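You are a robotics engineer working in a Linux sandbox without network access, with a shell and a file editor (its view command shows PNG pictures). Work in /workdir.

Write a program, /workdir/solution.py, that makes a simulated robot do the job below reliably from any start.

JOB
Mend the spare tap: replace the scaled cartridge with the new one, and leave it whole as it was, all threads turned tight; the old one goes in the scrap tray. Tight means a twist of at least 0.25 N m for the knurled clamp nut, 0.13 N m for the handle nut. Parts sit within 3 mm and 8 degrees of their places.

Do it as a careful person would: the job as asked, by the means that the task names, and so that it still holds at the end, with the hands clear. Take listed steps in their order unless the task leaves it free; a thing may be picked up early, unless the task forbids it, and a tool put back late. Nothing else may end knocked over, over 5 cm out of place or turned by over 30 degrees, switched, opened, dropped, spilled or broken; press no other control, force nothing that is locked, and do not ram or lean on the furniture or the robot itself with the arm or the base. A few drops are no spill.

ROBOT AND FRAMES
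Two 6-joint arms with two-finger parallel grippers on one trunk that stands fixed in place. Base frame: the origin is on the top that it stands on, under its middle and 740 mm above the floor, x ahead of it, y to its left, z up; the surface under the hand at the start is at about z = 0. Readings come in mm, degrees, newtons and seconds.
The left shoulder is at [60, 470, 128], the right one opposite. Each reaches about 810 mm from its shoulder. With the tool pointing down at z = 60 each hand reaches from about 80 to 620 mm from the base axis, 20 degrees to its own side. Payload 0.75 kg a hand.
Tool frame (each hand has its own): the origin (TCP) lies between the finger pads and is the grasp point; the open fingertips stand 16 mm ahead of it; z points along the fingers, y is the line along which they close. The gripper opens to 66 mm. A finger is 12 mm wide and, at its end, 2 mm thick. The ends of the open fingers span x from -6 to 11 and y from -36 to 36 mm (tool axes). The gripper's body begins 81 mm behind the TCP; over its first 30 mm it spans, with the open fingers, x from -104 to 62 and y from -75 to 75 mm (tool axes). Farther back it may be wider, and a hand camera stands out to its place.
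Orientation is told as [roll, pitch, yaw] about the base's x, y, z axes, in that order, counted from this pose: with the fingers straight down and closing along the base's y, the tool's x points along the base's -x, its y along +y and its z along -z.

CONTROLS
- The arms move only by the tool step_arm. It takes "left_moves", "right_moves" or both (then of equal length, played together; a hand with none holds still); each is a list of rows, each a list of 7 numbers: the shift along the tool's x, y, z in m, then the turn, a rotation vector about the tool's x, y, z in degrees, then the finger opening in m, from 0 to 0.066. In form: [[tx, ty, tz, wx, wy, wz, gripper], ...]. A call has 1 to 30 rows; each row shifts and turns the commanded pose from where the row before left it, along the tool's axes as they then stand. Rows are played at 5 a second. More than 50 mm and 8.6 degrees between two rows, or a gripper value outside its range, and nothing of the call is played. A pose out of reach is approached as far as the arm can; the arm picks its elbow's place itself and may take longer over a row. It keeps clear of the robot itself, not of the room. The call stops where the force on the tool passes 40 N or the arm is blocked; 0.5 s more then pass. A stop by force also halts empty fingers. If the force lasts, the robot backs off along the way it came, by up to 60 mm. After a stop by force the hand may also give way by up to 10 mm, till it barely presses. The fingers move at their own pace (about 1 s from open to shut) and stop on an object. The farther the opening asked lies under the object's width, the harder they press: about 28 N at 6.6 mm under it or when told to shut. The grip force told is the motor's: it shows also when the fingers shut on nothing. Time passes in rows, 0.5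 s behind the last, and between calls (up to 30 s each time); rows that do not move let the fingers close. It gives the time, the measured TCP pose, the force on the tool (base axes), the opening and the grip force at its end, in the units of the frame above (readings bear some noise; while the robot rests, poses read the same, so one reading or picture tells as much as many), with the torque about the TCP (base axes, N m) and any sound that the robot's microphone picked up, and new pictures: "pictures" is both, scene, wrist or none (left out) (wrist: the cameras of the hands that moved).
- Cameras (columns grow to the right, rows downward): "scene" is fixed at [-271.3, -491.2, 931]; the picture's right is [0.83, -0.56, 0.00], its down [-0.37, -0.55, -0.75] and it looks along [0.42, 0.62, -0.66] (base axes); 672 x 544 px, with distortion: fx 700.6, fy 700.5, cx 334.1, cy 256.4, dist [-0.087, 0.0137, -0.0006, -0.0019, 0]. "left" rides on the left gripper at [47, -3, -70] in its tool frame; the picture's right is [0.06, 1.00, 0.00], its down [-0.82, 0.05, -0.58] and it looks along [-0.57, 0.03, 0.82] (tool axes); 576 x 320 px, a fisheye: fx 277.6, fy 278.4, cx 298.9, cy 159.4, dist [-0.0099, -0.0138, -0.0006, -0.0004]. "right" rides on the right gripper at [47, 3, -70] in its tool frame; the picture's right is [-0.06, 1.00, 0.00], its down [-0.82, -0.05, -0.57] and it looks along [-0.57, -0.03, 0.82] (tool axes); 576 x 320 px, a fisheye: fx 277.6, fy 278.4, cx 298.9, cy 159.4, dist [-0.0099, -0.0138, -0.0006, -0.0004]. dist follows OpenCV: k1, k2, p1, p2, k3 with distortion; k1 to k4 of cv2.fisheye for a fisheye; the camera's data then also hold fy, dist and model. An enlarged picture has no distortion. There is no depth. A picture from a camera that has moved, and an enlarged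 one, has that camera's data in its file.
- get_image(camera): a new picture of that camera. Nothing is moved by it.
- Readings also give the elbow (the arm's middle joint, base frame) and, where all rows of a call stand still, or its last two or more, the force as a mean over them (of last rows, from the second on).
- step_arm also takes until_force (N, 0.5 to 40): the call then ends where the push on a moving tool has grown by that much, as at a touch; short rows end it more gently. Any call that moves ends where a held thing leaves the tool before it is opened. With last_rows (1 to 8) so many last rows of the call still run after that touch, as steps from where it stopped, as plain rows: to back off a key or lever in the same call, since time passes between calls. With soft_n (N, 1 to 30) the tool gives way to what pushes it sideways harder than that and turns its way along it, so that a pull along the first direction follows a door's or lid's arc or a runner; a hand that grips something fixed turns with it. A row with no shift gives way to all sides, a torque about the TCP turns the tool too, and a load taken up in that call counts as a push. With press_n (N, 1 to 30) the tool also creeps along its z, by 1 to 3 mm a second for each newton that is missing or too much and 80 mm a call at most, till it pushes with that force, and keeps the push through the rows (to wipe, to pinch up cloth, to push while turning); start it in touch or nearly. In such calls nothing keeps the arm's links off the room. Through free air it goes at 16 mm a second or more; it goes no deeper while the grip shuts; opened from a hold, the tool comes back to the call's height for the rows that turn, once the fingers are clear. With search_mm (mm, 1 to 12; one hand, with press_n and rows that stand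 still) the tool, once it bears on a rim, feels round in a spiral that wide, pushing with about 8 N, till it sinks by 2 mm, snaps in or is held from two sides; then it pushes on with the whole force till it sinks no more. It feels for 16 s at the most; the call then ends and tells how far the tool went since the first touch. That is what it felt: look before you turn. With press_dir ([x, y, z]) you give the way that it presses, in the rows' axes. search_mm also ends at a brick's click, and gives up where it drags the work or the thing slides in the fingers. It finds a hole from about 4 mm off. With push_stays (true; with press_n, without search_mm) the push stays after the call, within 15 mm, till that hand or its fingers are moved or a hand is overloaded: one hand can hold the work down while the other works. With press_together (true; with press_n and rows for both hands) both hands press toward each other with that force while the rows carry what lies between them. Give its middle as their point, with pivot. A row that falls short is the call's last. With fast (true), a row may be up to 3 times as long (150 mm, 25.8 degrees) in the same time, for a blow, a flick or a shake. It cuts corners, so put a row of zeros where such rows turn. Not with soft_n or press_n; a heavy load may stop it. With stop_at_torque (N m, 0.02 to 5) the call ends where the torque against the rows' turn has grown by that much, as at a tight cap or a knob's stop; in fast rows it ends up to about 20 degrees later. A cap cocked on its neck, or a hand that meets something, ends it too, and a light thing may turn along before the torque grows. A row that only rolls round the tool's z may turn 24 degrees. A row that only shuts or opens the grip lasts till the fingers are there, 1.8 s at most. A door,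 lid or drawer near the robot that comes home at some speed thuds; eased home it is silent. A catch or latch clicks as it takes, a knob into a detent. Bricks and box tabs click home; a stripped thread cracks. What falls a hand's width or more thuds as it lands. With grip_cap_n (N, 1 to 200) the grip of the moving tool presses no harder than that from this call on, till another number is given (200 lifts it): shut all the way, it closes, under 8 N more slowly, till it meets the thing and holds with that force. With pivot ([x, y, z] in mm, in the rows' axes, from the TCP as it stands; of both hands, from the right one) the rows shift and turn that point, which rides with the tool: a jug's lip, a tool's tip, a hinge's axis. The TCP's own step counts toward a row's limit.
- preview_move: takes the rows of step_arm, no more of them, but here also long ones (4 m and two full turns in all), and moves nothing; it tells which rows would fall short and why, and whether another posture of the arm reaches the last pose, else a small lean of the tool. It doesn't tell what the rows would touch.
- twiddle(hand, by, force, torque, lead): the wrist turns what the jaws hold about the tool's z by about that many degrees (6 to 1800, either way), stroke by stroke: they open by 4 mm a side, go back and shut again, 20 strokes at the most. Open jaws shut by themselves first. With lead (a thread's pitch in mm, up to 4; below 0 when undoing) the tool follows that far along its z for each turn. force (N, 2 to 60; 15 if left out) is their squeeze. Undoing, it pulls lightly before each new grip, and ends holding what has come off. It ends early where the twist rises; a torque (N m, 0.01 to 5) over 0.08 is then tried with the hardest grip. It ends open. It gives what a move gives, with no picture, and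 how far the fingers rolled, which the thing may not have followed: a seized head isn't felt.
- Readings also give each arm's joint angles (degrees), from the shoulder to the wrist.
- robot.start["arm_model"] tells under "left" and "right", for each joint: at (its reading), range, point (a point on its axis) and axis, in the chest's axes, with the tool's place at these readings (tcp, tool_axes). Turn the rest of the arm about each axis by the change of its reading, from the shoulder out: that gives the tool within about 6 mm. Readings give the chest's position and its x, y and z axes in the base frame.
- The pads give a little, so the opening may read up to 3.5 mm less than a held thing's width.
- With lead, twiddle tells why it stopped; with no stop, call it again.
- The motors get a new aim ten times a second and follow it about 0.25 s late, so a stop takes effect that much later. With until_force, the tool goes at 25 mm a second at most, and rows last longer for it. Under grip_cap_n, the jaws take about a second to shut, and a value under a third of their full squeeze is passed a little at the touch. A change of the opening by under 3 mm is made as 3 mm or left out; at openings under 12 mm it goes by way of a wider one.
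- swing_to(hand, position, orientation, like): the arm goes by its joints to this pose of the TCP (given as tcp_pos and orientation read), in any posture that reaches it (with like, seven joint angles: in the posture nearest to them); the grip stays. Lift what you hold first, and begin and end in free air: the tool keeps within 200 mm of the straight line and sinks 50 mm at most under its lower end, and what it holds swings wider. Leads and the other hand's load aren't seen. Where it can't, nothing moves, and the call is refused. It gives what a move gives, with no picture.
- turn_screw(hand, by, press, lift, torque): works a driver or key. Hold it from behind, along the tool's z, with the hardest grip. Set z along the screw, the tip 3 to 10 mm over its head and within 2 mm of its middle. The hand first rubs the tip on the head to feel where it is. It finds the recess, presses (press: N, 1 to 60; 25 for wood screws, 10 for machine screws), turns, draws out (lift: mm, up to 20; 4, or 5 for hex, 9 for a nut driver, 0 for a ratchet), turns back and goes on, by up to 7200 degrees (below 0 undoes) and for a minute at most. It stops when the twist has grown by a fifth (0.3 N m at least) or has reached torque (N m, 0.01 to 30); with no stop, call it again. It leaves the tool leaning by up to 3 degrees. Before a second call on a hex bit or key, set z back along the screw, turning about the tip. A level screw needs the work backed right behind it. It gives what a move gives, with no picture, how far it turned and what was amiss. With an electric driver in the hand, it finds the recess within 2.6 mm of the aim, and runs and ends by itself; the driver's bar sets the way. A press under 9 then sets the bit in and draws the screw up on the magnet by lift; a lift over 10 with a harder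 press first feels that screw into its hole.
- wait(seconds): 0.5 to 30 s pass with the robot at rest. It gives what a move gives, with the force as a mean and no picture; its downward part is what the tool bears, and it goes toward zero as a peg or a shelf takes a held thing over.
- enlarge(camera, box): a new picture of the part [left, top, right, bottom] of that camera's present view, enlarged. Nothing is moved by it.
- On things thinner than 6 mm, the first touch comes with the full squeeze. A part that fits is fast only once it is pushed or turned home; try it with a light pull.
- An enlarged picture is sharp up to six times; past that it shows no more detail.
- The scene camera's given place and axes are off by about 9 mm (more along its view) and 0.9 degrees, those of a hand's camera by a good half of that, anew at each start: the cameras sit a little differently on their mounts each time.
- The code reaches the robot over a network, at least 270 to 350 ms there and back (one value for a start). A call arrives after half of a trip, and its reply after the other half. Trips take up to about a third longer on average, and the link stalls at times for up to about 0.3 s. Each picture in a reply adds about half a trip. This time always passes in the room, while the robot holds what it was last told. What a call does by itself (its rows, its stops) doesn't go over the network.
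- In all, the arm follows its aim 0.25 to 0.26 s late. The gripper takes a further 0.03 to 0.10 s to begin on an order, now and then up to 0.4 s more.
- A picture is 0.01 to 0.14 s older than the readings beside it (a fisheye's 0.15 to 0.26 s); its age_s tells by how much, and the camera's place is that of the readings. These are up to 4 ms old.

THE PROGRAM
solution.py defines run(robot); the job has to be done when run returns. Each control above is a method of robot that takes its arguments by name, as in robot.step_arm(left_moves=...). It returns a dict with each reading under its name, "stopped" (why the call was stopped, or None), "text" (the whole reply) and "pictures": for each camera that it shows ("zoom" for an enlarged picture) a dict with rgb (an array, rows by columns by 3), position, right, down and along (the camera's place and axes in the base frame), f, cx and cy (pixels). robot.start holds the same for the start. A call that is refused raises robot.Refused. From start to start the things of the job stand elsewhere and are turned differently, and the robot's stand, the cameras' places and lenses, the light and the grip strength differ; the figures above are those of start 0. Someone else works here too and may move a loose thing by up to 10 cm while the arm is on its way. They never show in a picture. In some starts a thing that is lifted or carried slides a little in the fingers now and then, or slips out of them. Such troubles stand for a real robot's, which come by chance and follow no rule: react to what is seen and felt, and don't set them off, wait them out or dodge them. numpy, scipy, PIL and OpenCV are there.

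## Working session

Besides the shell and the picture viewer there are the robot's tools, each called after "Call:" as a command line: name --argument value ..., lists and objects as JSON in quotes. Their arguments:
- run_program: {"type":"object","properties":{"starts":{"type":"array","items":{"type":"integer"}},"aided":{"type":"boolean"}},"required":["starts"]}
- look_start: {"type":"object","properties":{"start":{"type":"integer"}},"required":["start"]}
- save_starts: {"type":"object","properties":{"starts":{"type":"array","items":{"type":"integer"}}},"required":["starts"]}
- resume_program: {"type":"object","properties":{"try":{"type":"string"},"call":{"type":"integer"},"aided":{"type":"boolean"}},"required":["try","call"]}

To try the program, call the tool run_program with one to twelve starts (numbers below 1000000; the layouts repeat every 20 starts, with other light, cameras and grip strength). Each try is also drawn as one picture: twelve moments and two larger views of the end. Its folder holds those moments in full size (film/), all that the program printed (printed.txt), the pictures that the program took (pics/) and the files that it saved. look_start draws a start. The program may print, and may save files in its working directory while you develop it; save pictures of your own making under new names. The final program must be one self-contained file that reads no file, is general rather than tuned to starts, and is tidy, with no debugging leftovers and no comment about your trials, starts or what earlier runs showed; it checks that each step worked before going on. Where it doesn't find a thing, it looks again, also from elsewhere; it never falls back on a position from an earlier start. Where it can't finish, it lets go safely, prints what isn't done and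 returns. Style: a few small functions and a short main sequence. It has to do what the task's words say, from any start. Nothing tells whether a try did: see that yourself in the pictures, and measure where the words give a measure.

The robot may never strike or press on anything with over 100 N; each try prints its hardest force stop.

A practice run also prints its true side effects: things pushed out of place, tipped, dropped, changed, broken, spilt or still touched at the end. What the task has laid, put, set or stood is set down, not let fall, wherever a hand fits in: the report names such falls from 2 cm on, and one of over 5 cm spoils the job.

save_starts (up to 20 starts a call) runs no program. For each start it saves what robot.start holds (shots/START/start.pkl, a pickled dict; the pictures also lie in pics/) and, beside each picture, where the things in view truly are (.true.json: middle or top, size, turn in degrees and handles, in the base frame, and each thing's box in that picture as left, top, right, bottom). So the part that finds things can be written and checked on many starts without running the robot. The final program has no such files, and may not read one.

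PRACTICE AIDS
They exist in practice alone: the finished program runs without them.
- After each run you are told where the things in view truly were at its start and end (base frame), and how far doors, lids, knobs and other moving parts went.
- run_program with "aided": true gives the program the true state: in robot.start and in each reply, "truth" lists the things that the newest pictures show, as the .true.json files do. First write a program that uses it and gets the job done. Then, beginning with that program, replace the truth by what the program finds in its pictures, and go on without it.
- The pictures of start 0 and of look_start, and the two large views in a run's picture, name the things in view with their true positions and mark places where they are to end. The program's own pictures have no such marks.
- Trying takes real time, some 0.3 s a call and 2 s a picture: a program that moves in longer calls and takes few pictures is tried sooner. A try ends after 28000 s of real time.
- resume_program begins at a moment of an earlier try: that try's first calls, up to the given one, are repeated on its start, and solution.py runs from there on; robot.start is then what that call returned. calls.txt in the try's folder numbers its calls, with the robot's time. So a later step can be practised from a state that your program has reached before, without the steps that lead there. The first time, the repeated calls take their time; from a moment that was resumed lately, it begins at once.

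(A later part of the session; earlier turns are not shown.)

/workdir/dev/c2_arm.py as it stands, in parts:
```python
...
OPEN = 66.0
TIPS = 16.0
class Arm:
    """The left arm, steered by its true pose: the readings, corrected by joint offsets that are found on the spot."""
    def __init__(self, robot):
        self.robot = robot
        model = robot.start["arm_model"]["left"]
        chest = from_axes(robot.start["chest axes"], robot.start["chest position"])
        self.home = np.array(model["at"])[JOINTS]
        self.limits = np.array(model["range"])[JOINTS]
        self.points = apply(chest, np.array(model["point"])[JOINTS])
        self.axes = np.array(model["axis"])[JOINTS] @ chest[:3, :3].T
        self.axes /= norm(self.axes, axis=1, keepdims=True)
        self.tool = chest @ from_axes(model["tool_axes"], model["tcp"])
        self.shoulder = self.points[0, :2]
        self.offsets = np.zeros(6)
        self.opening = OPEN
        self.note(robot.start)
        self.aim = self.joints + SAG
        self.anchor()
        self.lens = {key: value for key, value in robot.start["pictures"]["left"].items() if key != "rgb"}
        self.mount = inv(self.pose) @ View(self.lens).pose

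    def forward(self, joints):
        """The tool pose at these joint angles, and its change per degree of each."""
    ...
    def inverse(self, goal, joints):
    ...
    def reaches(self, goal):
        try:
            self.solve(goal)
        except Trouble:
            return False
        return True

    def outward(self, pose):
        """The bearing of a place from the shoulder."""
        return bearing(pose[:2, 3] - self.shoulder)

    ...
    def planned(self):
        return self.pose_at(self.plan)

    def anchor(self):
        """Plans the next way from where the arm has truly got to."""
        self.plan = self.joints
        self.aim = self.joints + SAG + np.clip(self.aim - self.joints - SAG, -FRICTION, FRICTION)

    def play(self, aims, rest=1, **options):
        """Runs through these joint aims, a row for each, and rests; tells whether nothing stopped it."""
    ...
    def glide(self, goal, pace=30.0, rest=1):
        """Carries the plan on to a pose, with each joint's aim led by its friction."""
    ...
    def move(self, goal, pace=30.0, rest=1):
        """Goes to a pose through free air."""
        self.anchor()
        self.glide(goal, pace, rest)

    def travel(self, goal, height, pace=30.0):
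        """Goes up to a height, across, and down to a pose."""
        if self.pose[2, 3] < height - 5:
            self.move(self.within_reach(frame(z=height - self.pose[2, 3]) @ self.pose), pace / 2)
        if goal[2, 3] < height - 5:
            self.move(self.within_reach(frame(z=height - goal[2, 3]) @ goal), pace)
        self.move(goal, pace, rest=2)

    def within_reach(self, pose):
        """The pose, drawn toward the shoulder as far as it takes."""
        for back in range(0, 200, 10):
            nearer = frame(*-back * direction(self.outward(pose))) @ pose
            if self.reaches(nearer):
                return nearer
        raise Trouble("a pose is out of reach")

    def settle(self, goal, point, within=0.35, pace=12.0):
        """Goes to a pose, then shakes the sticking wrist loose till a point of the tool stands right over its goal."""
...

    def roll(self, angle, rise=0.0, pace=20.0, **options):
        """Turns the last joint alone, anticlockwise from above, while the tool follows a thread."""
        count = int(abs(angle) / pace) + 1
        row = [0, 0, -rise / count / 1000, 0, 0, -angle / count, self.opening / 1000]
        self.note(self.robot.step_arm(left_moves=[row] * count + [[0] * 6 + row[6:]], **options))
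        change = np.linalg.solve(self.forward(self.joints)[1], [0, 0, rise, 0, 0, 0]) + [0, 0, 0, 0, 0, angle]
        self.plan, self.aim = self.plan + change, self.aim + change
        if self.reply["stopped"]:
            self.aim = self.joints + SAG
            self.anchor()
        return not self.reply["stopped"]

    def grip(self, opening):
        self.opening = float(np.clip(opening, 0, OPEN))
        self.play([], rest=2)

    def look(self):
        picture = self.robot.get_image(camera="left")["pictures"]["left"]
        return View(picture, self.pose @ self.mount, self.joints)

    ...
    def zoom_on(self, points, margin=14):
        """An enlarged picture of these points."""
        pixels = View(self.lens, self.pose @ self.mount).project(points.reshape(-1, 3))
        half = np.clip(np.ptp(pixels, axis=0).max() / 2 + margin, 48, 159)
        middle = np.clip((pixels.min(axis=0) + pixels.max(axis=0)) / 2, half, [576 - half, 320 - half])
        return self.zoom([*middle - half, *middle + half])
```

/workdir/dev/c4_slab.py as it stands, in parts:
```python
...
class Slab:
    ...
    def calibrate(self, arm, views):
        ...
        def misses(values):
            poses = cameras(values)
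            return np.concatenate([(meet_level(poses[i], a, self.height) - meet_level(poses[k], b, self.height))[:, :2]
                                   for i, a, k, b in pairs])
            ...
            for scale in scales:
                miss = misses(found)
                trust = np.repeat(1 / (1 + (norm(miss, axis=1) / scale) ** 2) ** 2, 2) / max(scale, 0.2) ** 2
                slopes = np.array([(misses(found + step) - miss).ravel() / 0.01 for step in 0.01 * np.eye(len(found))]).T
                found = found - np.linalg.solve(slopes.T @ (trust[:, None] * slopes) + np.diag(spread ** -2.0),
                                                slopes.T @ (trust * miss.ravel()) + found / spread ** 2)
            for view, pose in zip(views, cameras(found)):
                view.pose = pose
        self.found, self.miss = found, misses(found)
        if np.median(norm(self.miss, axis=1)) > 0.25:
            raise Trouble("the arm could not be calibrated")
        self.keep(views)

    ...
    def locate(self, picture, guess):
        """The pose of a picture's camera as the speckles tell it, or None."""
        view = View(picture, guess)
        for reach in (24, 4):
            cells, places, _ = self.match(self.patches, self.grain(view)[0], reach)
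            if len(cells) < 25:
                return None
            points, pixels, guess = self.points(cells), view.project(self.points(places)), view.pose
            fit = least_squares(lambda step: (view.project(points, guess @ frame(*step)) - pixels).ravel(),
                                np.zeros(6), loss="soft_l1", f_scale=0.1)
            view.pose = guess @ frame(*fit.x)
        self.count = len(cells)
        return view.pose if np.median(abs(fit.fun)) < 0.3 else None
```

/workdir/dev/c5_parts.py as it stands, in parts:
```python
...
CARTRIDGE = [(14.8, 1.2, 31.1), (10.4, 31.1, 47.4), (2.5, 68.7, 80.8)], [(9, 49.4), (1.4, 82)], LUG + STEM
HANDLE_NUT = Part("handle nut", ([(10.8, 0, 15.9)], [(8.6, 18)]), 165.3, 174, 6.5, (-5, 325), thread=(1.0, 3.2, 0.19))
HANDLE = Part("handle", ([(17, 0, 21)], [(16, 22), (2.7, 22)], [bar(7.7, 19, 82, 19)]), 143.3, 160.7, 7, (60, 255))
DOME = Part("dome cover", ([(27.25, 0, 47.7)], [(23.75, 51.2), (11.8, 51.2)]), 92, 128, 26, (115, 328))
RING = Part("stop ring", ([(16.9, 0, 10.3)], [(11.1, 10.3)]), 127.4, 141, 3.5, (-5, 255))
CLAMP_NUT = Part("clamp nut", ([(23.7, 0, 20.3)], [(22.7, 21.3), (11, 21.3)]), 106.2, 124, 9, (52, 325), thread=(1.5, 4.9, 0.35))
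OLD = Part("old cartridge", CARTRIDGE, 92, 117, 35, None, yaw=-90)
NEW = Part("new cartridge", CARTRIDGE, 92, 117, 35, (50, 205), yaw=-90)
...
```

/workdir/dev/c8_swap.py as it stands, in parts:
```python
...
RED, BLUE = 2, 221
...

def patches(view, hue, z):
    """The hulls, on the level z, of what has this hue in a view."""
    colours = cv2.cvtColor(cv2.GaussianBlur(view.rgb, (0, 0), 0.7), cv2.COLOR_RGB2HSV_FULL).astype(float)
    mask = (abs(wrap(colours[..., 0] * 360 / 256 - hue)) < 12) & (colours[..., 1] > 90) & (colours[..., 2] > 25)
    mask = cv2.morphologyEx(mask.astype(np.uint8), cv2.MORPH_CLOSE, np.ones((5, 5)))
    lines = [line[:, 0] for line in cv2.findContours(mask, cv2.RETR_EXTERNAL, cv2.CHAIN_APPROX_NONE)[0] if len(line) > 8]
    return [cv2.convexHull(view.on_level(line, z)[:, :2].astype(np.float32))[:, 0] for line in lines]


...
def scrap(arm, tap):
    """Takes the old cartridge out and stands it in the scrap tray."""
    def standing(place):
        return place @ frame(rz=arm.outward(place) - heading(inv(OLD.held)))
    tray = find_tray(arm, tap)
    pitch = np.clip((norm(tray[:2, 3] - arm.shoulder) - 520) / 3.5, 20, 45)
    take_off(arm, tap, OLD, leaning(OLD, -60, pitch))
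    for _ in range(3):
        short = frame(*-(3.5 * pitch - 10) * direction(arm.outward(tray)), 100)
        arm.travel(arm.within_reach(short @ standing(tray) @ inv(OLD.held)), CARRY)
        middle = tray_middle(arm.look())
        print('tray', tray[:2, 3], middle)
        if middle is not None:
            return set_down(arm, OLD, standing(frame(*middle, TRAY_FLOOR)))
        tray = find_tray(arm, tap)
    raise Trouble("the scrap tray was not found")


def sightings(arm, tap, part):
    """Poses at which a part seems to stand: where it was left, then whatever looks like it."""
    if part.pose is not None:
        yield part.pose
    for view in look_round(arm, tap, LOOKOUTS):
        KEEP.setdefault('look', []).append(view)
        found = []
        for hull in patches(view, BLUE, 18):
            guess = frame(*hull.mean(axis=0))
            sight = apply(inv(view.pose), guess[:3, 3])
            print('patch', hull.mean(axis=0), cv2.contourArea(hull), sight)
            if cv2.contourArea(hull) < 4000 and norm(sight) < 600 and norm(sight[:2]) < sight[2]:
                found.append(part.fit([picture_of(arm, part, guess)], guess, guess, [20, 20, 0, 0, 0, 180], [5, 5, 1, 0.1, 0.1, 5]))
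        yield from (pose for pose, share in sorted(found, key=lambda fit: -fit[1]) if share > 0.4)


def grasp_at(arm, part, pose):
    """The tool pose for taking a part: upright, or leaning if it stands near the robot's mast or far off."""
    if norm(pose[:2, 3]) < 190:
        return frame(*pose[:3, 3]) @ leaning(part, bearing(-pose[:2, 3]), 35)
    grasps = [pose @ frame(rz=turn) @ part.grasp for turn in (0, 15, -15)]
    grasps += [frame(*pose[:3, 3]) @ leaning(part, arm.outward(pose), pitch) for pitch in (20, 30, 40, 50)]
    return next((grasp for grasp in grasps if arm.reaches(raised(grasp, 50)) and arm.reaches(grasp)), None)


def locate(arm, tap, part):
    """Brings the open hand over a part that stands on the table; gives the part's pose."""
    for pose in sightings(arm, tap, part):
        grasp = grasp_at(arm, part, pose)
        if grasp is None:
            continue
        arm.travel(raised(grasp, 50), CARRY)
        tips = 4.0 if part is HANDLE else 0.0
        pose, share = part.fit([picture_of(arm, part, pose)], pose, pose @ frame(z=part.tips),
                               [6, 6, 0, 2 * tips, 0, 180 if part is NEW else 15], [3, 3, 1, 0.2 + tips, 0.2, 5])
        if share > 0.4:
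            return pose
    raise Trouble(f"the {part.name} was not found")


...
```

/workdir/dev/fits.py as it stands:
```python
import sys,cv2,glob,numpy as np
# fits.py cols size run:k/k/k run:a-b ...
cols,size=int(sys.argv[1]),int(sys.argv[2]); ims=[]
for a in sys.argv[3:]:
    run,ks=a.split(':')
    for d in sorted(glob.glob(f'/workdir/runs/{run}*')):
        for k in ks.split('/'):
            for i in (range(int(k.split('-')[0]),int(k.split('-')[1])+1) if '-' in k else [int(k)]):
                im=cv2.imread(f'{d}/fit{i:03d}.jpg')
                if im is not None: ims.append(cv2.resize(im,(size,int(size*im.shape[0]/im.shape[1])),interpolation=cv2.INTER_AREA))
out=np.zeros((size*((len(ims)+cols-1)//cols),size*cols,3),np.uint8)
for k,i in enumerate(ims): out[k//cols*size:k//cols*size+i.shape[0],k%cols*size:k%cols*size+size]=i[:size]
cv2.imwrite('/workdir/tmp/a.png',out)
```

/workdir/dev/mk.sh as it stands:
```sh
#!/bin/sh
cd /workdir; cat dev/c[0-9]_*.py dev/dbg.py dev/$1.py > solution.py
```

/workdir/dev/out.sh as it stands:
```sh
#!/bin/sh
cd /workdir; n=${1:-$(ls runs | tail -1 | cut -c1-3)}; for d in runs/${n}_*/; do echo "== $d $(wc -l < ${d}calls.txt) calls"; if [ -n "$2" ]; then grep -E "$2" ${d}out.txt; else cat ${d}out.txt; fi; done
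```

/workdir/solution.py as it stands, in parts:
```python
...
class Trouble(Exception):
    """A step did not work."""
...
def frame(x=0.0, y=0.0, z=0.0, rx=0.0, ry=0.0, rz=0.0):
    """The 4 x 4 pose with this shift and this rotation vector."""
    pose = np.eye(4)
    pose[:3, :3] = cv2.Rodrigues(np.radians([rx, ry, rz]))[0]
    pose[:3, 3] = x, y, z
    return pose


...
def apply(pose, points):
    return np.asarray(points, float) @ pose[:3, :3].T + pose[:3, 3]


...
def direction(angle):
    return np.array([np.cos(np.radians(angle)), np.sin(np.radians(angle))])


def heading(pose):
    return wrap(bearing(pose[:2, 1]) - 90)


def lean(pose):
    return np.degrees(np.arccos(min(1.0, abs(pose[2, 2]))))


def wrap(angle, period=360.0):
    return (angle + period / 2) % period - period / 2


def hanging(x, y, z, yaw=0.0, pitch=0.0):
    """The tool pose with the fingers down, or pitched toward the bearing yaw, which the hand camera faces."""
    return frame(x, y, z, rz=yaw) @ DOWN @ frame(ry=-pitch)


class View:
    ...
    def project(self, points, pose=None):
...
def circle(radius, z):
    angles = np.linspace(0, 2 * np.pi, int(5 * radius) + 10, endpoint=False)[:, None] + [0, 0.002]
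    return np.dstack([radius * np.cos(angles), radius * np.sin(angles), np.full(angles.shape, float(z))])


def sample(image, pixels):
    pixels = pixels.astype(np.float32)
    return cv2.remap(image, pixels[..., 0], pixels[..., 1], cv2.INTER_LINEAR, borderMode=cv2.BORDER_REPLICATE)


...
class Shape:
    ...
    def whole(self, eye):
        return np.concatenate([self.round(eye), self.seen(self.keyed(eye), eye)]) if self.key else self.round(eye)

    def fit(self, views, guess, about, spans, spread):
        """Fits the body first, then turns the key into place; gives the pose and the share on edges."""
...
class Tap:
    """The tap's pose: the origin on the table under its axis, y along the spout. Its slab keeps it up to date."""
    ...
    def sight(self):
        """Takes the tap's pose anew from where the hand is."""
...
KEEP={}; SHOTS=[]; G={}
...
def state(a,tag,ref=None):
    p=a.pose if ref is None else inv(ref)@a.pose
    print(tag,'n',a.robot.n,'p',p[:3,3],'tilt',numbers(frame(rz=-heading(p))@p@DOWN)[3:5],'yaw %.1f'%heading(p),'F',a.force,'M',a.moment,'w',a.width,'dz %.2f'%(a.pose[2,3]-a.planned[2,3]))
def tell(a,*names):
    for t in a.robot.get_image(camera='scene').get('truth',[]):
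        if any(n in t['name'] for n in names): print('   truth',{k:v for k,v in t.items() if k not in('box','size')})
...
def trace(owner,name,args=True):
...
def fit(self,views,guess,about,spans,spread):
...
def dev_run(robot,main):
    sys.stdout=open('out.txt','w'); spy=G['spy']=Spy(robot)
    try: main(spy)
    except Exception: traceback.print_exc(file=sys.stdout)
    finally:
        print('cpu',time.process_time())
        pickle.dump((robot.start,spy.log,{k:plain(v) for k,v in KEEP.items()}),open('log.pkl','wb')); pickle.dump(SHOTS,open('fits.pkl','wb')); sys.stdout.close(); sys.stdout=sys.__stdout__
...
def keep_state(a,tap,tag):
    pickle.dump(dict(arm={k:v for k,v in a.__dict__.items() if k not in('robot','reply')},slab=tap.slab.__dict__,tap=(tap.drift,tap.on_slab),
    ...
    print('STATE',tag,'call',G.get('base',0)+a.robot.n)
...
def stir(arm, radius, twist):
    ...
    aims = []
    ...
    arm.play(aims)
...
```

View /workdir/tmp/a.png

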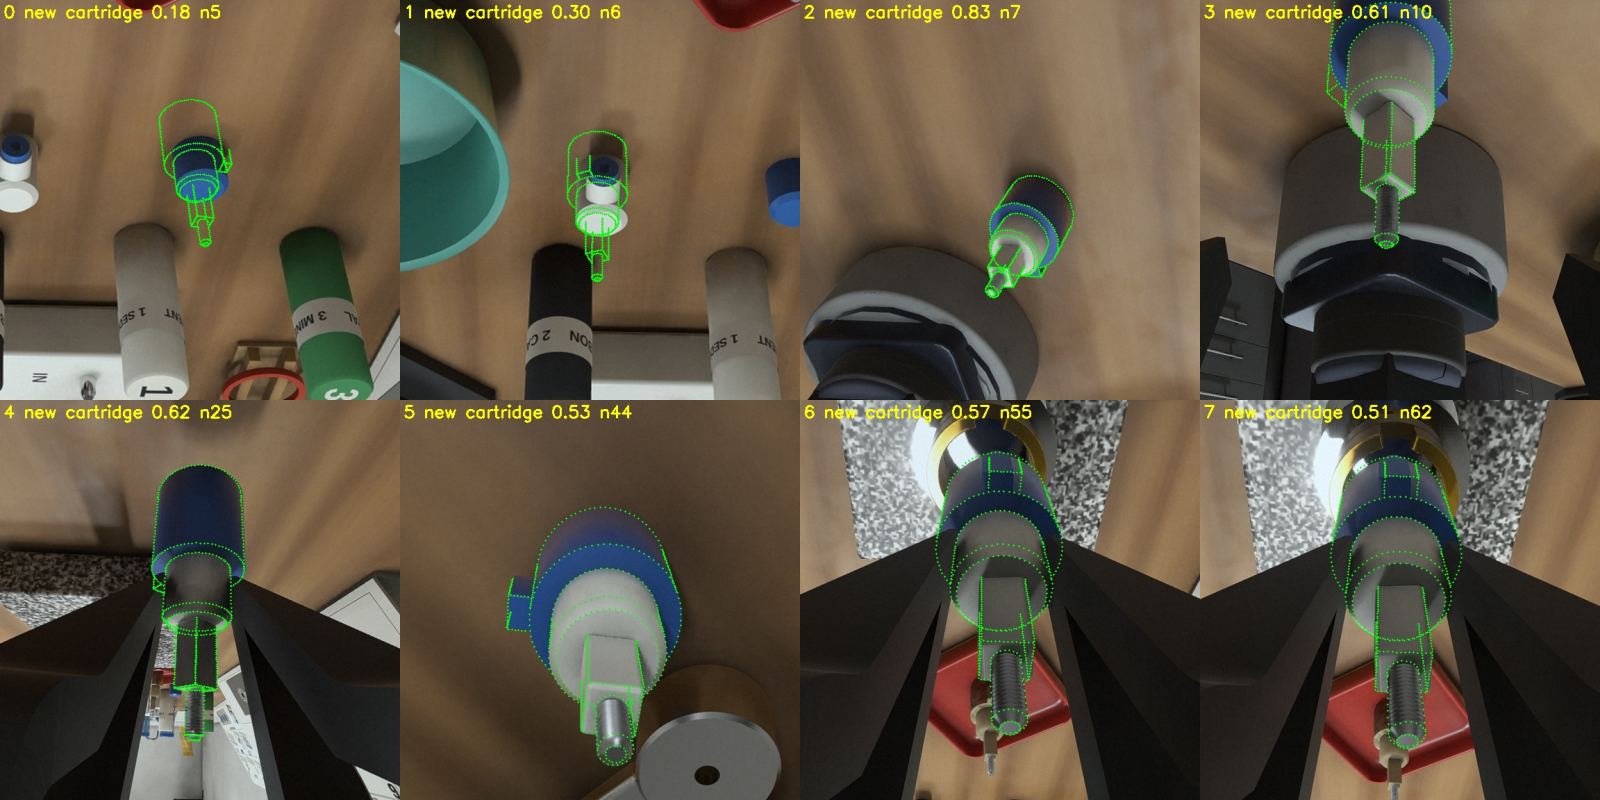

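```bash
cd /workdir && python3 - <<'EOF'
import re
def sub(path, old, new):
    s=open(path).read(); assert s.count(old)==1,(path,old,s.count(old)); open(path,'w').write(s.replace(old,new))
sub('dev/c2_arm.py','''        self.anchor()
        return norm(miss[:2]), attempt
''','''        self.anchor()
''')
sub('dev/c2_arm.py','''        """Goes up to a height, across, and down to a pose."""
        if self.pose[2, 3] < height - 5:
            self.move(self.within_reach(frame(z=height - self.pose[2, 3]) @ self.pose), pace / 2)
        if goal[2, 3] < height - 5:
            self.move(self.within_reach(frame(z=height - goal[2, 3]) @ goal), pace)
''','''        """Goes up to a height, across, and down to a pose."""
        if norm(goal[:2, 3] - self.pose[:2, 3]) > 15:
            if self.pose[2, 3] < height - 5:
                self.move(self.within_reach(frame(z=height - self.pose[2, 3]) @ self.pose), pace / 2)
            if goal[2, 3] < height - 5:
                self.move(self.within_reach(frame(z=height - goal[2, 3]) @ goal), pace)
''')
sub('dev/c2_arm.py','''    def roll(self,''','''    def stir(self, radius):
        """Circles and twists the aim a little, so that a part which bears on a rim slips in."""
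        centre, angles = self.forward(self.aim)[0], np.arange(45, 721, 45)
        self.play([self.inverse(frame(*radius * np.sin(np.radians(angle / 4)) * direction(angle)) @ centre
                                @ frame(rz=5 * np.sin(np.radians(angle / 2))), self.aim) for angle in angles])

    def roll(self,''')
sub('dev/c2_arm.py','''    def grip(self, opening):
        self.opening = float(np.clip(opening, 0, OPEN))
        self.play([], rest=2)
''','''    def grip(self, opening, squeeze=200):
        self.opening = float(np.clip(opening, 0, OPEN))
        self.play([], rest=3, grip_cap_n=squeeze)
''')
sub('dev/c4_slab.py','''        self.found, self.miss = found, misses(found)
        if np.median(norm(self.miss, axis=1)) > 0.25:''','''        if np.median(norm(misses(found), axis=1)) > 0.25:''')
sub('dev/c4_slab.py','''        self.count = len(cells)
''','')
sub('dev/c5_parts.py','(1.0, 3.2, 0.19)','(1.0, 3.2, 0.13)')
sub('dev/c5_parts.py','(1.5, 4.9, 0.35)','(1.5, 5.1, 0.25)')
EOF
cat > dev/c7_hand.py <<'EOF'


# ---------------------------------------------------------------- handling a part

CARRY = 225.0
PINCH = frame(z=TIPS - 3)
STROKE = 320.0


def raised(pose, height):
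    return frame(z=height) @ pose


def picture_of(arm, part, pose):
    return arm.zoom_on(apply(pose, part.whole(apply(inv(pose), (arm.pose @ arm.mount)[:3, 3]))[:, 0]), margin=22)


def check_hold(arm, part):
    if abs(arm.width + 1 - part.width) > 2.5:
        raise Trouble(f"the {part.name} is not in the fingers")


def close_on(arm, part, pose, grasp, squeeze=200):
    """Takes a part that has this pose, with the tool at the pose grasp."""
    arm.settle(grasp, PINCH)
    part.held = inv(grasp) @ pose
    arm.grip(0, squeeze)
    check_hold(arm, part)


def inspect(arm, part):
    """Measures how the part lies in the fingers."""
    check_hold(arm, part)
    guess = arm.pose @ part.held
    pose, share = part.fit([picture_of(arm, part, guess)], guess, arm.pose @ PINCH, [4, 0, 5, 0, 8, 10], [3, 0.3, 3, 0.5, 5, 5])
    if share < 0.3:
        raise Trouble(f"the {part.name} was not recognised in the fingers")
    part.held = inv(arm.pose) @ pose


def loosen(arm):
    """Pulls lightly at what the fingers hold; tells whether it came along."""
    arm.anchor()
    start = arm.planned
    for height in np.arange(1.3, 9, 1.3):
        arm.glide(raised(start, height))
        if arm.force[2] < -14:
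            break
        if arm.pose[2, 3] > start[2, 3] + 3:
            return True
    arm.glide(start)
    return False


def sink(arm, point, z, push=10.0, beyond=3.0):
    """Lowers a point of the tool in short steps till something bears the push or snaps; gives its height above z."""
    while True:
        gap = (arm.pose @ point)[2, 3] - z
        lag = arm.pose[2, 3] - arm.planned[2, 3]
        if arm.force[2] > push or lag > 8 + push / 3 or gap < -beyond or "snap" in arm.reply["text"]:
            return gap
        arm.glide(raised(arm.planned, -2.0 if gap > 3 else -1.2))


def let_go(arm, part):
    """Takes the load off a part that stands, and opens the fingers."""
    arm.glide(raised(arm.planned, np.clip((arm.force[2] - 5) / 6, 0, 5)))
    part.pose, part.held = arm.pose @ part.held, None
    arm.grip(part.width + 14)


def withdraw(arm, height):
    arm.move(arm.within_reach(raised(arm.pose, height)), 10)
    arm.grip(OPEN)


def set_down(arm, part, pose):
    """Stands the held part on the table or in the tray."""
    arm.travel(raised(pose, 30) @ inv(part.held), CARRY)
    inspect(arm, part)
    arm.settle(raised(pose, 6) @ inv(part.held), part.held, within=1.5)
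    if sink(arm, part.held, pose[2, 3], 9, 1.5) > 4:
        raise Trouble(f"the {part.name} could not be set down")
    let_go(arm, part)
    withdraw(arm, part.height - part.tips + 10)


def park(arm, tap, part, yaw=0):
    set_down(arm, part, tap.pose @ frame(*part.spot, rz=yaw - heading(inv(part.held))))


# ---------------------------------------------------------------- work on the tap

def height_on_tap(arm, tap, part):
    """How far above its seat a part sits on the tap, or None if it isn't there."""
    arm.travel(tap.pose @ hanging(0, 0, 215, 90), CARRY)
    seat = tap.sight() @ frame(z=part.seat)
    pose, share = part.fit([picture_of(arm, part, seat)], raised(seat, 2), seat, [0, 0, 5, 0, 0, 0], [0.3, 0.3, 4, 1, 1, 3])
    return pose[2, 3] - seat[2, 3] if share > 0.35 else None


def take_off(arm, tap, part, grasp):
    """Takes a part off the tap, unscrewing it if it is a nut."""
    arm.travel(tap.pose @ frame(z=min(part.seat + 45, CARRY - grasp[2, 3])) @ grasp, CARRY)
    if part.thread:
        unscrew(arm, tap, part)
    else:
        pose = tap.sight() @ frame(z=part.seat)
        close_on(arm, part, pose, pose @ grasp)
        if not loosen(arm):
            raise Trouble(f"the {part.name} does not come off")
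    arm.move(raised(arm.pose, CARRY - arm.pose[2, 3]), 6)
    check_hold(arm, part)


def begin_stroke(arm, tap, nut, z, turn, squeeze=200):
    """Takes a nut whose foot is at z so that the wrist is free to turn it by a stroke, anticlockwise if turn is 1."""
    yaw = arm.outward(tap.pose) - turn * STROKE / 2
    arm.roll(-turn * STROKE / 2 - arm.joints[5] - arm.offsets[5])
    grasp = tap.sight() @ hanging(0, 0, z + nut.tips + TIPS, yaw - heading(tap.pose))
    close_on(arm, nut, grasp @ inv(nut.grasp), grasp, squeeze)


def unscrew(arm, tap, nut):
    pitch, length, _ = nut.thread
    rise = pitch * STROKE / 360
    for stroke in range(9):
        begin_stroke(arm, tap, nut, nut.seat + min(length, stroke * rise), 1)
        arm.roll(STROKE, rise)
        if (stroke + 1) * rise > length and loosen(arm):
            return
        arm.grip(nut.width + 10)
    raise Trouble(f"the {nut.name} does not come off")


def put_on(arm, tap, part):
    """Lowers the held part into its place on the tap; a nut comes to rest on its thread."""
    rest = part.seat + (part.thread[1] if part.thread else 0)
    over = 125 if part is NEW else 178
    arm.travel(tap.pose @ frame(z=over + 4) @ inv(part.held), CARRY)
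    for z in (over, part.mouth + 2):
        inspect(arm, part)
        arm.settle(tap.sight() @ frame(z=z) @ inv(part.held), part.held, 0.6 if z == over else 0.4, pace=6)
    for radius in (1, 1.5, 2, 2.5, 3, 3):
        if sink(arm, part.held, tap.pose[2, 3] + rest) < 2:
            return let_go(arm, part)
        arm.stir(radius)
    raise Trouble(f"the {part.name} does not go on")


def press_home(arm, tap, part):
    """Presses on a part's top with the fingertips till it snaps in."""
    top, tips = part.seat + part.height, frame(x=3.3, z=TIPS)
    withdraw(arm, part.height - part.tips + 10)
    arm.grip(34)
    arm.settle(tap.sight() @ hanging(0, 0, top + 5, 90) @ inv(tips), tips, 0.8)
    sink(arm, tips, tap.pose[2, 3] + top, 30)


def tighten(arm, nut):
    """Turns a nut on by degrees, with the full grip; tells whether it came tight."""
    arm.grip(0)
    for _ in range(20):
        arm.roll(-0.8)
        if arm.moment[2] > 1.4 * nut.thread[2] + 0.1:
            return True
    return False


def screw_on(arm, tap, nut):
    """Runs a nut down its thread, with a grip that slips before it can strip it, and tightens it."""
    pitch, length, _ = nut.thread
    rise = pitch * STROKE / 360
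    for stroke in range(8):
        begin_stroke(arm, tap, nut, nut.seat + max(0, length - stroke * rise), -1, squeeze=18)
        arm.glide(raised(arm.planned, -1.0))
        tight = not arm.roll(-STROKE, -rise, pace=11, stop_at_torque=0.08) and tighten(arm, nut)
        nut.held = None
        arm.grip(nut.width + 10)
        if tight:
            return
    raise Trouble(f"the {nut.name} does not come tight")
EOF
python3 - <<'EOF'
def sub(path, old, new):
    s=open(path).read(); assert s.count(old)==1,(path,old,s.count(old)); open(path,'w').write(s.replace(old,new))
p='/workdir/dev/c8_swap.py'
sub(p,'''def patches(view, hue, z):
    """The hulls, on the level z, of what has this hue in a view."""
    colours = cv2.cvtColor(cv2.GaussianBlur(view.rgb, (0, 0), 0.7), cv2.COLOR_RGB2HSV_FULL).astype(float)
    mask = (abs(wrap(colours[..., 0] * 360 / 256 - hue)) < 12) & (colours[..., 1] > 90) & (colours[..., 2] > 25)
    mask = cv2.morphologyEx(mask.astype(np.uint8), cv2.MORPH_CLOSE, np.ones((5, 5)))
''','''def coloured(view, hue):
    colours = cv2.cvtColor(cv2.GaussianBlur(view.rgb, (0, 0), 0.7), cv2.COLOR_RGB2HSV_FULL).astype(float)
    return ((abs(wrap(colours[..., 0] * 360 / 256 - hue)) < 12) & (colours[..., 1] > 90) & (colours[..., 2] > 25)).astype(np.uint8)


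def patches(view, hue, z):
    """The hulls, on the level z, of what has this hue in a view."""
    mask = cv2.morphologyEx(coloured(view, hue), cv2.MORPH_CLOSE, np.ones((5, 5)))
''')
sub(p,"        print('tray', tray[:2, 3], middle)\n","")
sub(p,"        KEEP.setdefault('look', []).append(view)\n","")
sub(p,"            print('patch', hull.mean(axis=0), cv2.contourArea(hull), sight)\n","")
s=open(p).read(); s=s[:s.index('def locate(')]
s+='''def hover(arm, part, pose, grasp, turn):
    """Holds the open hand short of a grasp and measures the part, which may be turned by so much; gives its pose or None."""
    arm.travel(grasp @ frame(z=-50), CARRY)
    tilt = 4.0 if part is HANDLE else 0.0
    pose, share = part.fit([picture_of(arm, part, pose)], pose, pose @ frame(z=part.tips),
                           [6, 6, 0, 2 * tilt, 0, turn], [3, 3, 1, 0.2 + tilt, 0.2, 5])
    return pose if share > 0.35 else None


def lug_side(view, pose):
    """The quarter turn at which a cartridge's lug shows blue beside its body, or None."""
    blue = coloured(view, BLUE).astype(np.float32)
    body = view.project(apply(pose, np.r_[circle(16, 0), circle(16, 31.1)][:, 0]))
    cv2.fillConvexPoly(blue, cv2.convexHull(body.astype(np.int32)), 0)
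    lug = np.mgrid[-2:3:2, 17:19, 23:32:2].reshape(3, 1, -1).T
    shares = {turn: sample(blue, view.project(apply(pose @ frame(rz=turn), lug))).mean() for turn in (0, 90, 180, 270)}
    return max(shares, key=shares.get) if max(shares.values()) > 0.3 else None


def find_lug(arm, pose):
    """Looks at the new cartridge from several sides till its lug shows; gives its pose or None."""
    for turn in (90, 0, -90, 180, 45, -45):
        side = pose @ frame(rz=turn) @ NEW.grasp @ frame(z=-50)
        if arm.reaches(side):
            arm.move(side, rest=2)
            quarter = lug_side(picture_of(arm, NEW, pose), pose)
            if quarter is not None:
                pose = pose @ frame(rz=quarter)
                return hover(arm, NEW, pose, grasp_at(arm, NEW, pose), 10)


def locate(arm, tap, part):
    """Brings the open hand over a part that stands on the table; gives the part's pose."""
    for pose in sightings(arm, tap, part):
        grasp = grasp_at(arm, part, pose)
        pose = None if grasp is None else hover(arm, part, pose, grasp, 45 if part is NEW else 15)
        if pose is not None and part is NEW and lean(grasp) < 15:
            pose = find_lug(arm, pose)
        if pose is not None:
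            return pose
    raise Trouble(f"the {part.name} was not found")


def pick_up(arm, tap, part):
    """Takes a part from the table with the hand upright, by way of its spot if it has to be fetched."""
    for _ in range(3):
        pose = locate(arm, tap, part)
        grasp = grasp_at(arm, part, pose)
        arm.move(grasp @ frame(z=-50))
        close_on(arm, part, pose, grasp)
        arm.move(raised(grasp, 30), 8)
        check_hold(arm, part)
        if lean(grasp) < 15:
            return
        park(arm, tap, part, -90)
    raise Trouble(f"the {part.name} could not be taken")
'''
s=s.replace("if arm.reaches(raised(grasp, 50)) and arm.reaches(grasp)","if arm.reaches(raised(grasp, 50)) and arm.reaches(grasp)")
open(p,'w').write(s)
EOF
cat > dev/e8.py <<'EOF'
COVERS=(HANDLE_NUT,HANDLE,DOME,RING,CLAMP_NUT)
def traces():
    for n in ('fit_mount','find_slab','close_on','inspect','loosen','sink','set_down','take_off','find_tray','tray_middle','locate','pick_up','put_on','height_on_tap','lug_side','tighten','screw_on','press_home'): trace(globals(),n,n not in('close_on','sink','set_down','take_off','lug_side'))
    trace(Tap,'sight'); trace(Arm,'stir')
    r=Arm.roll
    def roll(a,angle,*x,**k):
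        ok=r(a,angle,*x,**k); print('    roll %.1f'%angle,ok,'Mz %.2f'%a.moment[2],'F',a.force,'w',a.width,'g',a.reply['left_grip_force'],'j7 %.1f'%a.joints[5]); return ok
    Arm.roll=roll
def main(robot):
    a=Arm(robot); traces(); tap=None
    try:
        tap=Tap(a); print('offsets',a.offsets,'slab',tap.slab.height,len(tap.slab.patches)); keep_state(a,tap,'cal')
        for part in COVERS:
            take_off(a,tap,part,part.grasp); park(a,tap,part); keep_state(a,tap,'off '+part.name)
        scrap(a,tap); keep_state(a,tap,'scrap')
        for part in (NEW,*COVERS[::-1]):
            print('ABSENT',part.name); height_on_tap(a,tap,part)
            pick_up(a,tap,part); put_on(a,tap,part)
            if part.thread: screw_on(a,tap,part)
            if part is DOME: press_home(a,tap,part)
            withdraw(a,215-a.pose[2,3])
            print('PRESENT',part.name); height_on_tap(a,tap,part); keep_state(a,tap,'on '+part.name)
        print('DONE')
    except Trouble:
        traceback.print_exc(file=sys.stdout)
        state(a,'trouble'); tell(a,'cartridge','nut','ring','dome','handle','tray','tap'); a.look()
        if tap: keep_state(a,tap,'trouble')
def run(robot): dev_run(robot,main)
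EOF
sh dev/mk.sh e8; python3 -c "import ast;ast.parse(open('solution.py').read())"; python3 -m pyflakes solution.py 2>&1 | head
```

```text
python3.13: No module named pyflakes
```

Call:
run_program --starts '[3,8,11,14]' --aided true

```text
start 3: the program ran to its end; ended at 82 s after 34 calls; force stops 0; side effects: none; picture: runs/029_start3/film.png
truly, at the start (base frame, mm): new cartridge middle [224.0, -13.0, 41.0], turned -42.0 degrees; tap handle middle [270.0, 187.0, 154.0], turned -180.0 degrees; dome cover middle [270.0, 152.0, 117.0], turned 180.0 degrees; handle nut middle [270.0, 153.0, 174.0], turned -180.0 degrees; scrap top [361.0, -62.0, 4.0], turned -88.0 degrees; spare tap body middle [270.0, 193.0, 58.0], turned 180.0 degrees; sediment cartridge middle [305.0, -332.0, 50.0], turned -90.0 degrees; water filter base middle [270.0, -568.0, 34.0], turned -90.0 degrees; carbon cartridge middle [205.0, -332.0, 50.0], turned -90.0 degrees; housing seal middle [405.0, -477.0, 19.0], turned -90.0 degrees; mineral cartridge middle [405.0, -332.0, 50.0], turned -90.0 degrees; leaflet middle [549.0, 255.0, 133.0], turned -86.0 degrees; housing seal middle [405.0, -567.0, 19.0], turned -90.0 degrees; seal rest middle [405.0, -567.0, 8.0], turned -90.0 degrees; housing seal middle [405.0, -658.0, 19.0], turned -90.0 degrees; leaflet middle [576.0, -567.0, 133.0], turned -90.0 degrees
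truly, at the end (base frame, mm): new cartridge middle [224.0, -13.0, 41.0], turned -42.0 degrees; tap handle middle [270.0, 187.0, 154.0], turned -180.0 degrees; dome cover middle [270.0, 152.0, 117.0], turned 180.0 degrees; handle nut middle [270.0, 153.0, 174.0], turned -180.0 degrees; scrap top [361.0, -62.0, 4.0], turned -88.0 degrees; spare tap body middle [270.0, 193.0, 58.0], turned 180.0 degrees; sediment cartridge middle [305.0, -332.0, 50.0], turned -90.0 degrees; scrap tray middle [361.0, -62.0, 11.0], turned -88.0 degrees; water filter base middle [270.0, -568.0, 34.0], turned -90.0 degrees; carbon cartridge middle [205.0, -332.0, 50.0], turned -90.0 degrees; leaflet middle [549.0, 255.0, 133.0], turned -86.0 degrees; housing seal middle [405.0, -477.0, 19.0], turned -90.0 degrees; mineral cartridge middle [405.0, -332.0, 50.0], turned -90.0 degrees; housing seal middle [405.0, -567.0, 19.0], turned -90.0 degrees; seal rest middle [405.0, -567.0, 8.0], turned -90.0 degrees; housing seal middle [405.0, -658.0, 19.0], turned -90.0 degrees

start 8: the program ran to its end; ended at 759 s after 418 calls; force stops 0; side effects: tp nut is still touched; picture: runs/029_start8/film.png
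truly, at the start (base frame, mm): new cartridge middle [340.0, 70.0, 41.0], turned -11.0 degrees; tap handle middle [270.0, 237.0, 154.0], turned -180.0 degrees; dome cover middle [270.0, 202.0, 117.0], turned 180.0 degrees; handle nut middle [270.0, 203.0, 174.0], turned -180.0 degrees; scrap top [304.0, -42.0, 4.0], turned -96.0 degrees; water filter base middle [270.0, -518.0, 34.0], turned -90.0 degrees; housing seal middle [405.0, -427.0, 19.0], turned -90.0 degrees; housing seal middle [405.0, -517.0, 19.0], turned -90.0 degrees; sediment cartridge middle [305.0, -282.0, 50.0], turned -90.0 degrees; seal rest middle [405.0, -517.0, 8.0], turned -90.0 degrees; carbon cartridge middle [205.0, -282.0, 50.0], turned -90.0 degrees; mineral cartridge middle [405.0, -282.0, 50.0], turned -90.0 degrees; housing seal middle [405.0, -607.0, 19.0], turned -90.0 degrees; spare tap body middle [270.0, 243.0, 58.0], turned 180.0 degrees; leaflet middle [576.0, -517.0, 133.0], turned -90.0 degrees; leaflet middle [561.0, 206.0, 133.0], turned -94.0 degrees
truly, at the end (base frame, mm): new cartridge middle [270.0, 204.0, 133.0], turned 180.0 degrees; stop ring middle [269.0, 459.0, 5.0], turned 90.0 degrees; tap handle middle [371.0, 458.0, 9.0], turned 89.0 degrees; knurled clamp nut middle [270.0, 203.0, 121.0], turned 0.0 degrees; dome cover middle [388.0, 529.0, 25.0], turned 90.0 degrees; handle nut middle [271.0, 530.0, 9.0], turned -91.0 degrees; scaled cartridge middle [304.0, -33.0, 45.0], turned 177.0 degrees; scrap top [304.0, -42.0, 4.0], turned -96.0 degrees; spare tap body middle [270.0, 243.0, 58.0], turned -180.0 degrees; scrap tray middle [304.0, -42.0, 11.0], turned -96.0 degrees; leaflet middle [561.0, 206.0, 133.0], turned -94.0 degrees; water filter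 base middle [270.0, -518.0, 34.0], turned -90.0 degrees; housing seal middle [405.0, -427.0, 19.0], turned -90.0 degrees; housing seal middle [405.0, -517.0, 19.0], turned -90.0 degrees; sediment cartridge middle [305.0, -282.0, 50.0], turned -90.0 degrees; seal rest middle [405.0, -517.0, 8.0], turned -90.0 degrees

start 11: the program ran to its end; ended at 87 s after 34 calls; force stops 0; side effects: none; picture: runs/029_start11/film.png
truly, at the start (base frame, mm): new cartridge middle [317.0, -165.0, 41.0], turned -58.0 degrees; tap handle middle [320.0, 187.0, 154.0], turned -180.0 degrees; dome cover middle [320.0, 152.0, 117.0], turned 180.0 degrees; handle nut middle [320.0, 153.0, 174.0], turned -180.0 degrees; scrap top [377.0, -1.0, 4.0], turned -89.0 degrees; spare tap body middle [320.0, 193.0, 58.0], turned 180.0 degrees; carbon cartridge middle [255.0, -332.0, 50.0], turned -90.0 degrees; sediment cartridge middle [355.0, -332.0, 50.0], turned -90.0 degrees; water filter base middle [320.0, -568.0, 34.0], turned -90.0 degrees; housing seal middle [455.0, -477.0, 19.0], turned -90.0 degrees; mineral cartridge middle [455.0, -332.0, 50.0], turned -90.0 degrees; housing seal middle [455.0, -567.0, 19.0], turned -90.0 degrees; seal rest middle [455.0, -567.0, 8.0], turned -90.0 degrees; inlet elbow middle [275.0, -244.0, 18.0], turned -90.0 degrees; flow knob middle [375.0, -253.0, 13.0], turned -90.0 degrees; scrap tray middle [377.0, -1.0, 11.0], turned -89.0 degrees
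truly, at the end (base frame, mm): new cartridge middle [317.0, -165.0, 41.0], turned -58.0 degrees; tap handle middle [320.0, 187.0, 154.0], turned -180.0 degrees; dome cover middle [320.0, 152.0, 117.0], turned 180.0 degrees; handle nut middle [320.0, 153.0, 174.0], turned -180.0 degrees; scrap top [377.0, -1.0, 4.0], turned -89.0 degrees; spare tap body middle [320.0, 193.0, 58.0], turned 180.0 degrees; scrap tray middle [377.0, -1.0, 11.0], turned -89.0 degrees; carbon cartridge middle [255.0, -332.0, 50.0], turned -90.0 degrees; sediment cartridge middle [355.0, -332.0, 50.0], turned -90.0 degrees; water filter base middle [320.0, -568.0, 34.0], turned -90.0 degrees; leaflet middle [610.0, 75.0, 133.0], turned -85.0 degrees; housing seal middle [455.0, -477.0, 19.0], turned -90.0 degrees; mineral cartridge middle [455.0, -332.0, 50.0], turned -90.0 degrees; housing seal middle [455.0, -567.0, 19.0], turned -90.0 degrees; seal rest middle [455.0, -567.0, 8.0], turned -90.0 degrees; inlet elbow middle [275.0, -244.0, 18.0], turned -90.0 degrees

start 14: the program ran to its end; ended at 87 s after 34 calls; force stops 0; side effects: none; picture: runs/029_start14/film.png
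truly, at the start (base frame, mm): new cartridge middle [148.0, 34.0, 41.0], turned 169.0 degrees; tap handle middle [270.0, 237.0, 154.0], turned -180.0 degrees; dome cover middle [270.0, 202.0, 117.0], turned 180.0 degrees; handle nut middle [270.0, 203.0, 174.0], turned -180.0 degrees; scrap top [285.0, 8.0, 4.0], turned -88.0 degrees; water filter base middle [270.0, -518.0, 34.0], turned -90.0 degrees; housing seal middle [405.0, -427.0, 19.0], turned -90.0 degrees; housing seal middle [405.0, -517.0, 19.0], turned -90.0 degrees; sediment cartridge middle [305.0, -282.0, 50.0], turned -90.0 degrees; seal rest middle [405.0, -517.0, 8.0], turned -90.0 degrees; carbon cartridge middle [205.0, -282.0, 50.0], turned -90.0 degrees; mineral cartridge middle [405.0, -282.0, 50.0], turned -90.0 degrees; housing seal middle [405.0, -607.0, 19.0], turned -90.0 degrees; leaflet middle [576.0, -517.0, 133.0], turned -90.0 degrees; leaflet middle [505.0, 258.0, 133.0], turned -80.0 degrees; spare tap body middle [270.0, 243.0, 58.0], turned 180.0 degrees
truly, at the end (base frame, mm): new cartridge middle [148.0, 34.0, 41.0], turned 169.0 degrees; tap handle middle [270.0, 237.0, 154.0], turned -180.0 degrees; dome cover middle [270.0, 202.0, 117.0], turned 180.0 degrees; handle nut middle [270.0, 203.0, 174.0], turned -180.0 degrees; scrap top [285.0, 8.0, 4.0], turned -88.0 degrees; spare tap body middle [270.0, 243.0, 58.0], turned 180.0 degrees; leaflet middle [505.0, 258.0, 133.0], turned -80.0 degrees; scrap tray middle [285.0, 8.0, 11.0], turned -88.0 degrees; water filter base middle [270.0, -518.0, 34.0], turned -90.0 degrees; housing seal middle [405.0, -427.0, 19.0], turned -90.0 degrees; housing seal middle [405.0, -517.0, 19.0], turned -90.0 degrees; sediment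 cartridge middle [305.0, -282.0, 50.0], turned -90.0 degrees; seal rest middle [405.0, -517.0, 8.0], turned -90.0 degrees; carbon cartridge middle [205.0, -282.0, 50.0], turned -90.0 degrees; mineral cartridge middle [405.0, -282.0, 50.0], turned -90.0 degrees; housing seal middle [405.0, -607.0, 19.0], turned -90.0 degrees
```

```bash
cd /workdir; sh dev/out.sh 029 "STATE|RAISES|#|DONE|Error|truth|offsets|cpu" | cut -c1-170
```

```text
== runs/029_start11/ 34 calls
    tap=Tap(a); print('offsets',a.offsets,'slab',tap.slab.height,len(tap.slab.patches)); keep_state(a,tap,'cal')
   truth {'name': 'new cartridge', 'centre': [317.0, -165.0, 41.0], 'yaw': -58.0, 'tilt': 0, 'foot_top_z': [0.0, 81.0]}
   truth {'name': 'tap handle', 'centre': [320.0, 187.0, 154.0], 'yaw': -180.0, 'tilt': 0, 'foot_top_z': [143.0, 165.0]}
   truth {'name': 'dome cover', 'centre': [320.0, 152.0, 117.0], 'yaw': 180.0, 'tilt': 0, 'foot_top_z': [92.0, 143.0]}
   truth {'name': 'handle nut', 'centre': [320.0, 153.0, 174.0], 'yaw': -180.0, 'tilt': 0, 'foot_top_z': [165.0, 183.0]}
   truth {'name': 'spare tap body', 'centre': [320.0, 193.0, 58.0], 'yaw': 180.0, 'tilt': 0, 'foot_top_z': [0.0, 116.0]}
   truth {'name': 'scrap tray', 'centre': [377.0, -1.0, 11.0], 'yaw': -89.0, 'tilt': 0, 'foot_top_z': [0.0, 22.0]}
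   truth {'name': 'carbon cartridge', 'centre': [255.0, -332.0, 50.0], 'yaw': -90.0, 'tilt': 0, 'foot_top_z': [0.0, 100.0]}
   truth {'name': 'sediment cartridge', 'centre': [355.0, -332.0, 50.0], 'yaw': -90.0, 'tilt': 0, 'foot_top_z': [0.0, 100.0]}
   truth {'name': 'mineral cartridge', 'centre': [455.0, -332.0, 50.0], 'yaw': -90.0, 'tilt': 0, 'foot_top_z': [0.0, 100.0]}
cpu 34.120384851
== runs/029_start14/ 34 calls
    tap=Tap(a); print('offsets',a.offsets,'slab',tap.slab.height,len(tap.slab.patches)); keep_state(a,tap,'cal')
   truth {'name': 'new cartridge', 'centre': [148.0, 34.0, 41.0], 'yaw': 169.0, 'tilt': 0, 'foot_top_z': [0.0, 81.0]}
   truth {'name': 'tap handle', 'centre': [270.0, 237.0, 154.0], 'yaw': -180.0, 'tilt': 0, 'foot_top_z': [143.0, 165.0]}
   truth {'name': 'dome cover', 'centre': [270.0, 202.0, 117.0], 'yaw': 180.0, 'tilt': 0, 'foot_top_z': [92.0, 143.0]}
   truth {'name': 'handle nut', 'centre': [270.0, 203.0, 174.0], 'yaw': -180.0, 'tilt': 0, 'foot_top_z': [165.0, 183.0]}
   truth {'name': 'spare tap body', 'centre': [270.0, 243.0, 58.0], 'yaw': 180.0, 'tilt': 0, 'foot_top_z': [0.0, 116.0]}
   truth {'name': 'scrap tray', 'centre': [285.0, 8.0, 11.0], 'yaw': -88.0, 'tilt': 0, 'foot_top_z': [0.0, 22.0]}
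   truth {'name': 'sediment cartridge', 'centre': [305.0, -282.0, 50.0], 'yaw': -90.0, 'tilt': 0, 'foot_top_z': [0.0, 100.0]}
   truth {'name': 'carbon cartridge', 'centre': [205.0, -282.0, 50.0], 'yaw': -90.0, 'tilt': 0, 'foot_top_z': [0.0, 100.0]}
   truth {'name': 'mineral cartridge', 'centre': [405.0, -282.0, 50.0], 'yaw': -90.0, 'tilt': 0, 'foot_top_z': [0.0, 100.0]}
cpu 34.792349405
== runs/029_start3/ 34 calls
    tap=Tap(a); print('offsets',a.offsets,'slab',tap.slab.height,len(tap.slab.patches)); keep_state(a,tap,'cal')
   truth {'name': 'new cartridge', 'centre': [224.0, -13.0, 41.0], 'yaw': -42.0, 'tilt': 0, 'foot_top_z': [0.0, 81.0]}
   truth {'name': 'tap handle', 'centre': [270.0, 187.0, 154.0], 'yaw': -180.0, 'tilt': 0, 'foot_top_z': [143.0, 165.0]}
   truth {'name': 'dome cover', 'centre': [270.0, 152.0, 117.0], 'yaw': 180.0, 'tilt': 0, 'foot_top_z': [92.0, 143.0]}
   truth {'name': 'handle nut', 'centre': [270.0, 153.0, 174.0], 'yaw': -180.0, 'tilt': 0, 'foot_top_z': [165.0, 183.0]}
   truth {'name': 'spare tap body', 'centre': [270.0, 193.0, 58.0], 'yaw': 180.0, 'tilt': 0, 'foot_top_z': [0.0, 116.0]}
   truth {'name': 'sediment cartridge', 'centre': [305.0, -332.0, 50.0], 'yaw': -90.0, 'tilt': 0, 'foot_top_z': [0.0, 100.0]}
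   truth {'name': 'scrap tray', 'centre': [361.0, -62.0, 11.0], 'yaw': -88.0, 'tilt': 0, 'foot_top_z': [0.0, 22.0]}
   truth {'name': 'carbon cartridge', 'centre': [205.0, -332.0, 50.0], 'yaw': -90.0, 'tilt': 0, 'foot_top_z': [0.0, 100.0]}
   truth {'name': 'mineral cartridge', 'centre': [405.0, -332.0, 50.0], 'yaw': -90.0, 'tilt': 0, 'foot_top_z': [0.0, 100.0]}
cpu 29.257266105
== runs/029_start8/ 417 calls
offsets [ 0.    0.23  0.01 -3.98  0.3  -0.41] slab 33.736816269130095 553
STATE cal call 32
STATE off handle nut call 93
STATE off handle call 123
  # 136 step_arm ['heard: pop']
STATE off dome cover call 152
STATE off stop ring call 181
STATE off clamp nut call 240
STATE scrap call 289
STATE on new cartridge call 356
 screw_on RAISES Refused('the rows must be a list of 1 to 30 entries') n 417
cpu 50.800367529
```

```bash
cd /workdir && for s in 3 11 14; do head -22 runs/029_start$s/out.txt | grep -v truth| cut -c1-150 | grep -E "fit|Trouble|find"; done; head -8 runs/029_start8/out.txt | cut -c1-150; rm -f tmp/a.png; python3 dev/fits.py 4 400 029:0-1
```

```text
find_slab -> [298.91 194.82] n 4 t 5
fit_mount -> True n 5 t 5
 fit 0 tap off [-36.41 -41.72  -2.32   0.02  -0.02  -0.14] share 0.61
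 fit 1 tap off [-0.18  0.31  0.6  -0.   -0.01  0.  ] share 0.26
    raise Trouble("the tap was not recognised")
<run_path>.Trouble: the tap was not recognised
find_slab -> [312.45 178.49] n 4 t 5
fit_mount -> True n 5 t 5
 fit 0 tap off [  9.39 -28.34  -1.29   0.     0.02  -0.84] share 0.67
 fit 1 tap off [-0.21  0.23  0.54  0.   -0.   -0.  ] share 0.32
    raise Trouble("the tap was not recognised")
<run_path>.Trouble: the tap was not recognised
find_slab -> [264.09 218.79] n 4 t 5
fit_mount -> True n 5 t 5
 fit 0 tap off [  5.72 -15.16  -1.56   0.02   0.05  -0.07] share 0.69
 fit 1 tap off [-0.06  0.24  0.68 -0.   -0.    0.  ] share 0.33
    raise Trouble("the tap was not recognised")
<run_path>.Trouble: the tap was not recognised
find_slab -> [248.57 204.6 ] n 4 t 5
fit_mount -> True n 5 t 5
 fit 0 tap off [27.51  6.83 -0.69  0.04  0.08  0.75] share 0.65
sight -> [275.7  211.51  -0.95   0.08   0.23   0.69] n 25 t 73
sight -> [275.58 211.86  -0.87   0.04   0.24   0.72] n 28 t 78
sight -> [275.33 211.81  -0.93   0.09  -0.03   0.66] n 31 t 84
 fit 1 tap off [-0.18  0.21  0.8  -0.01 -0.01  0.  ] share 0.36
offsets [ 0.    0.23  0.01 -3.98  0.3  -0.41] slab 33.736816269130095 553
```

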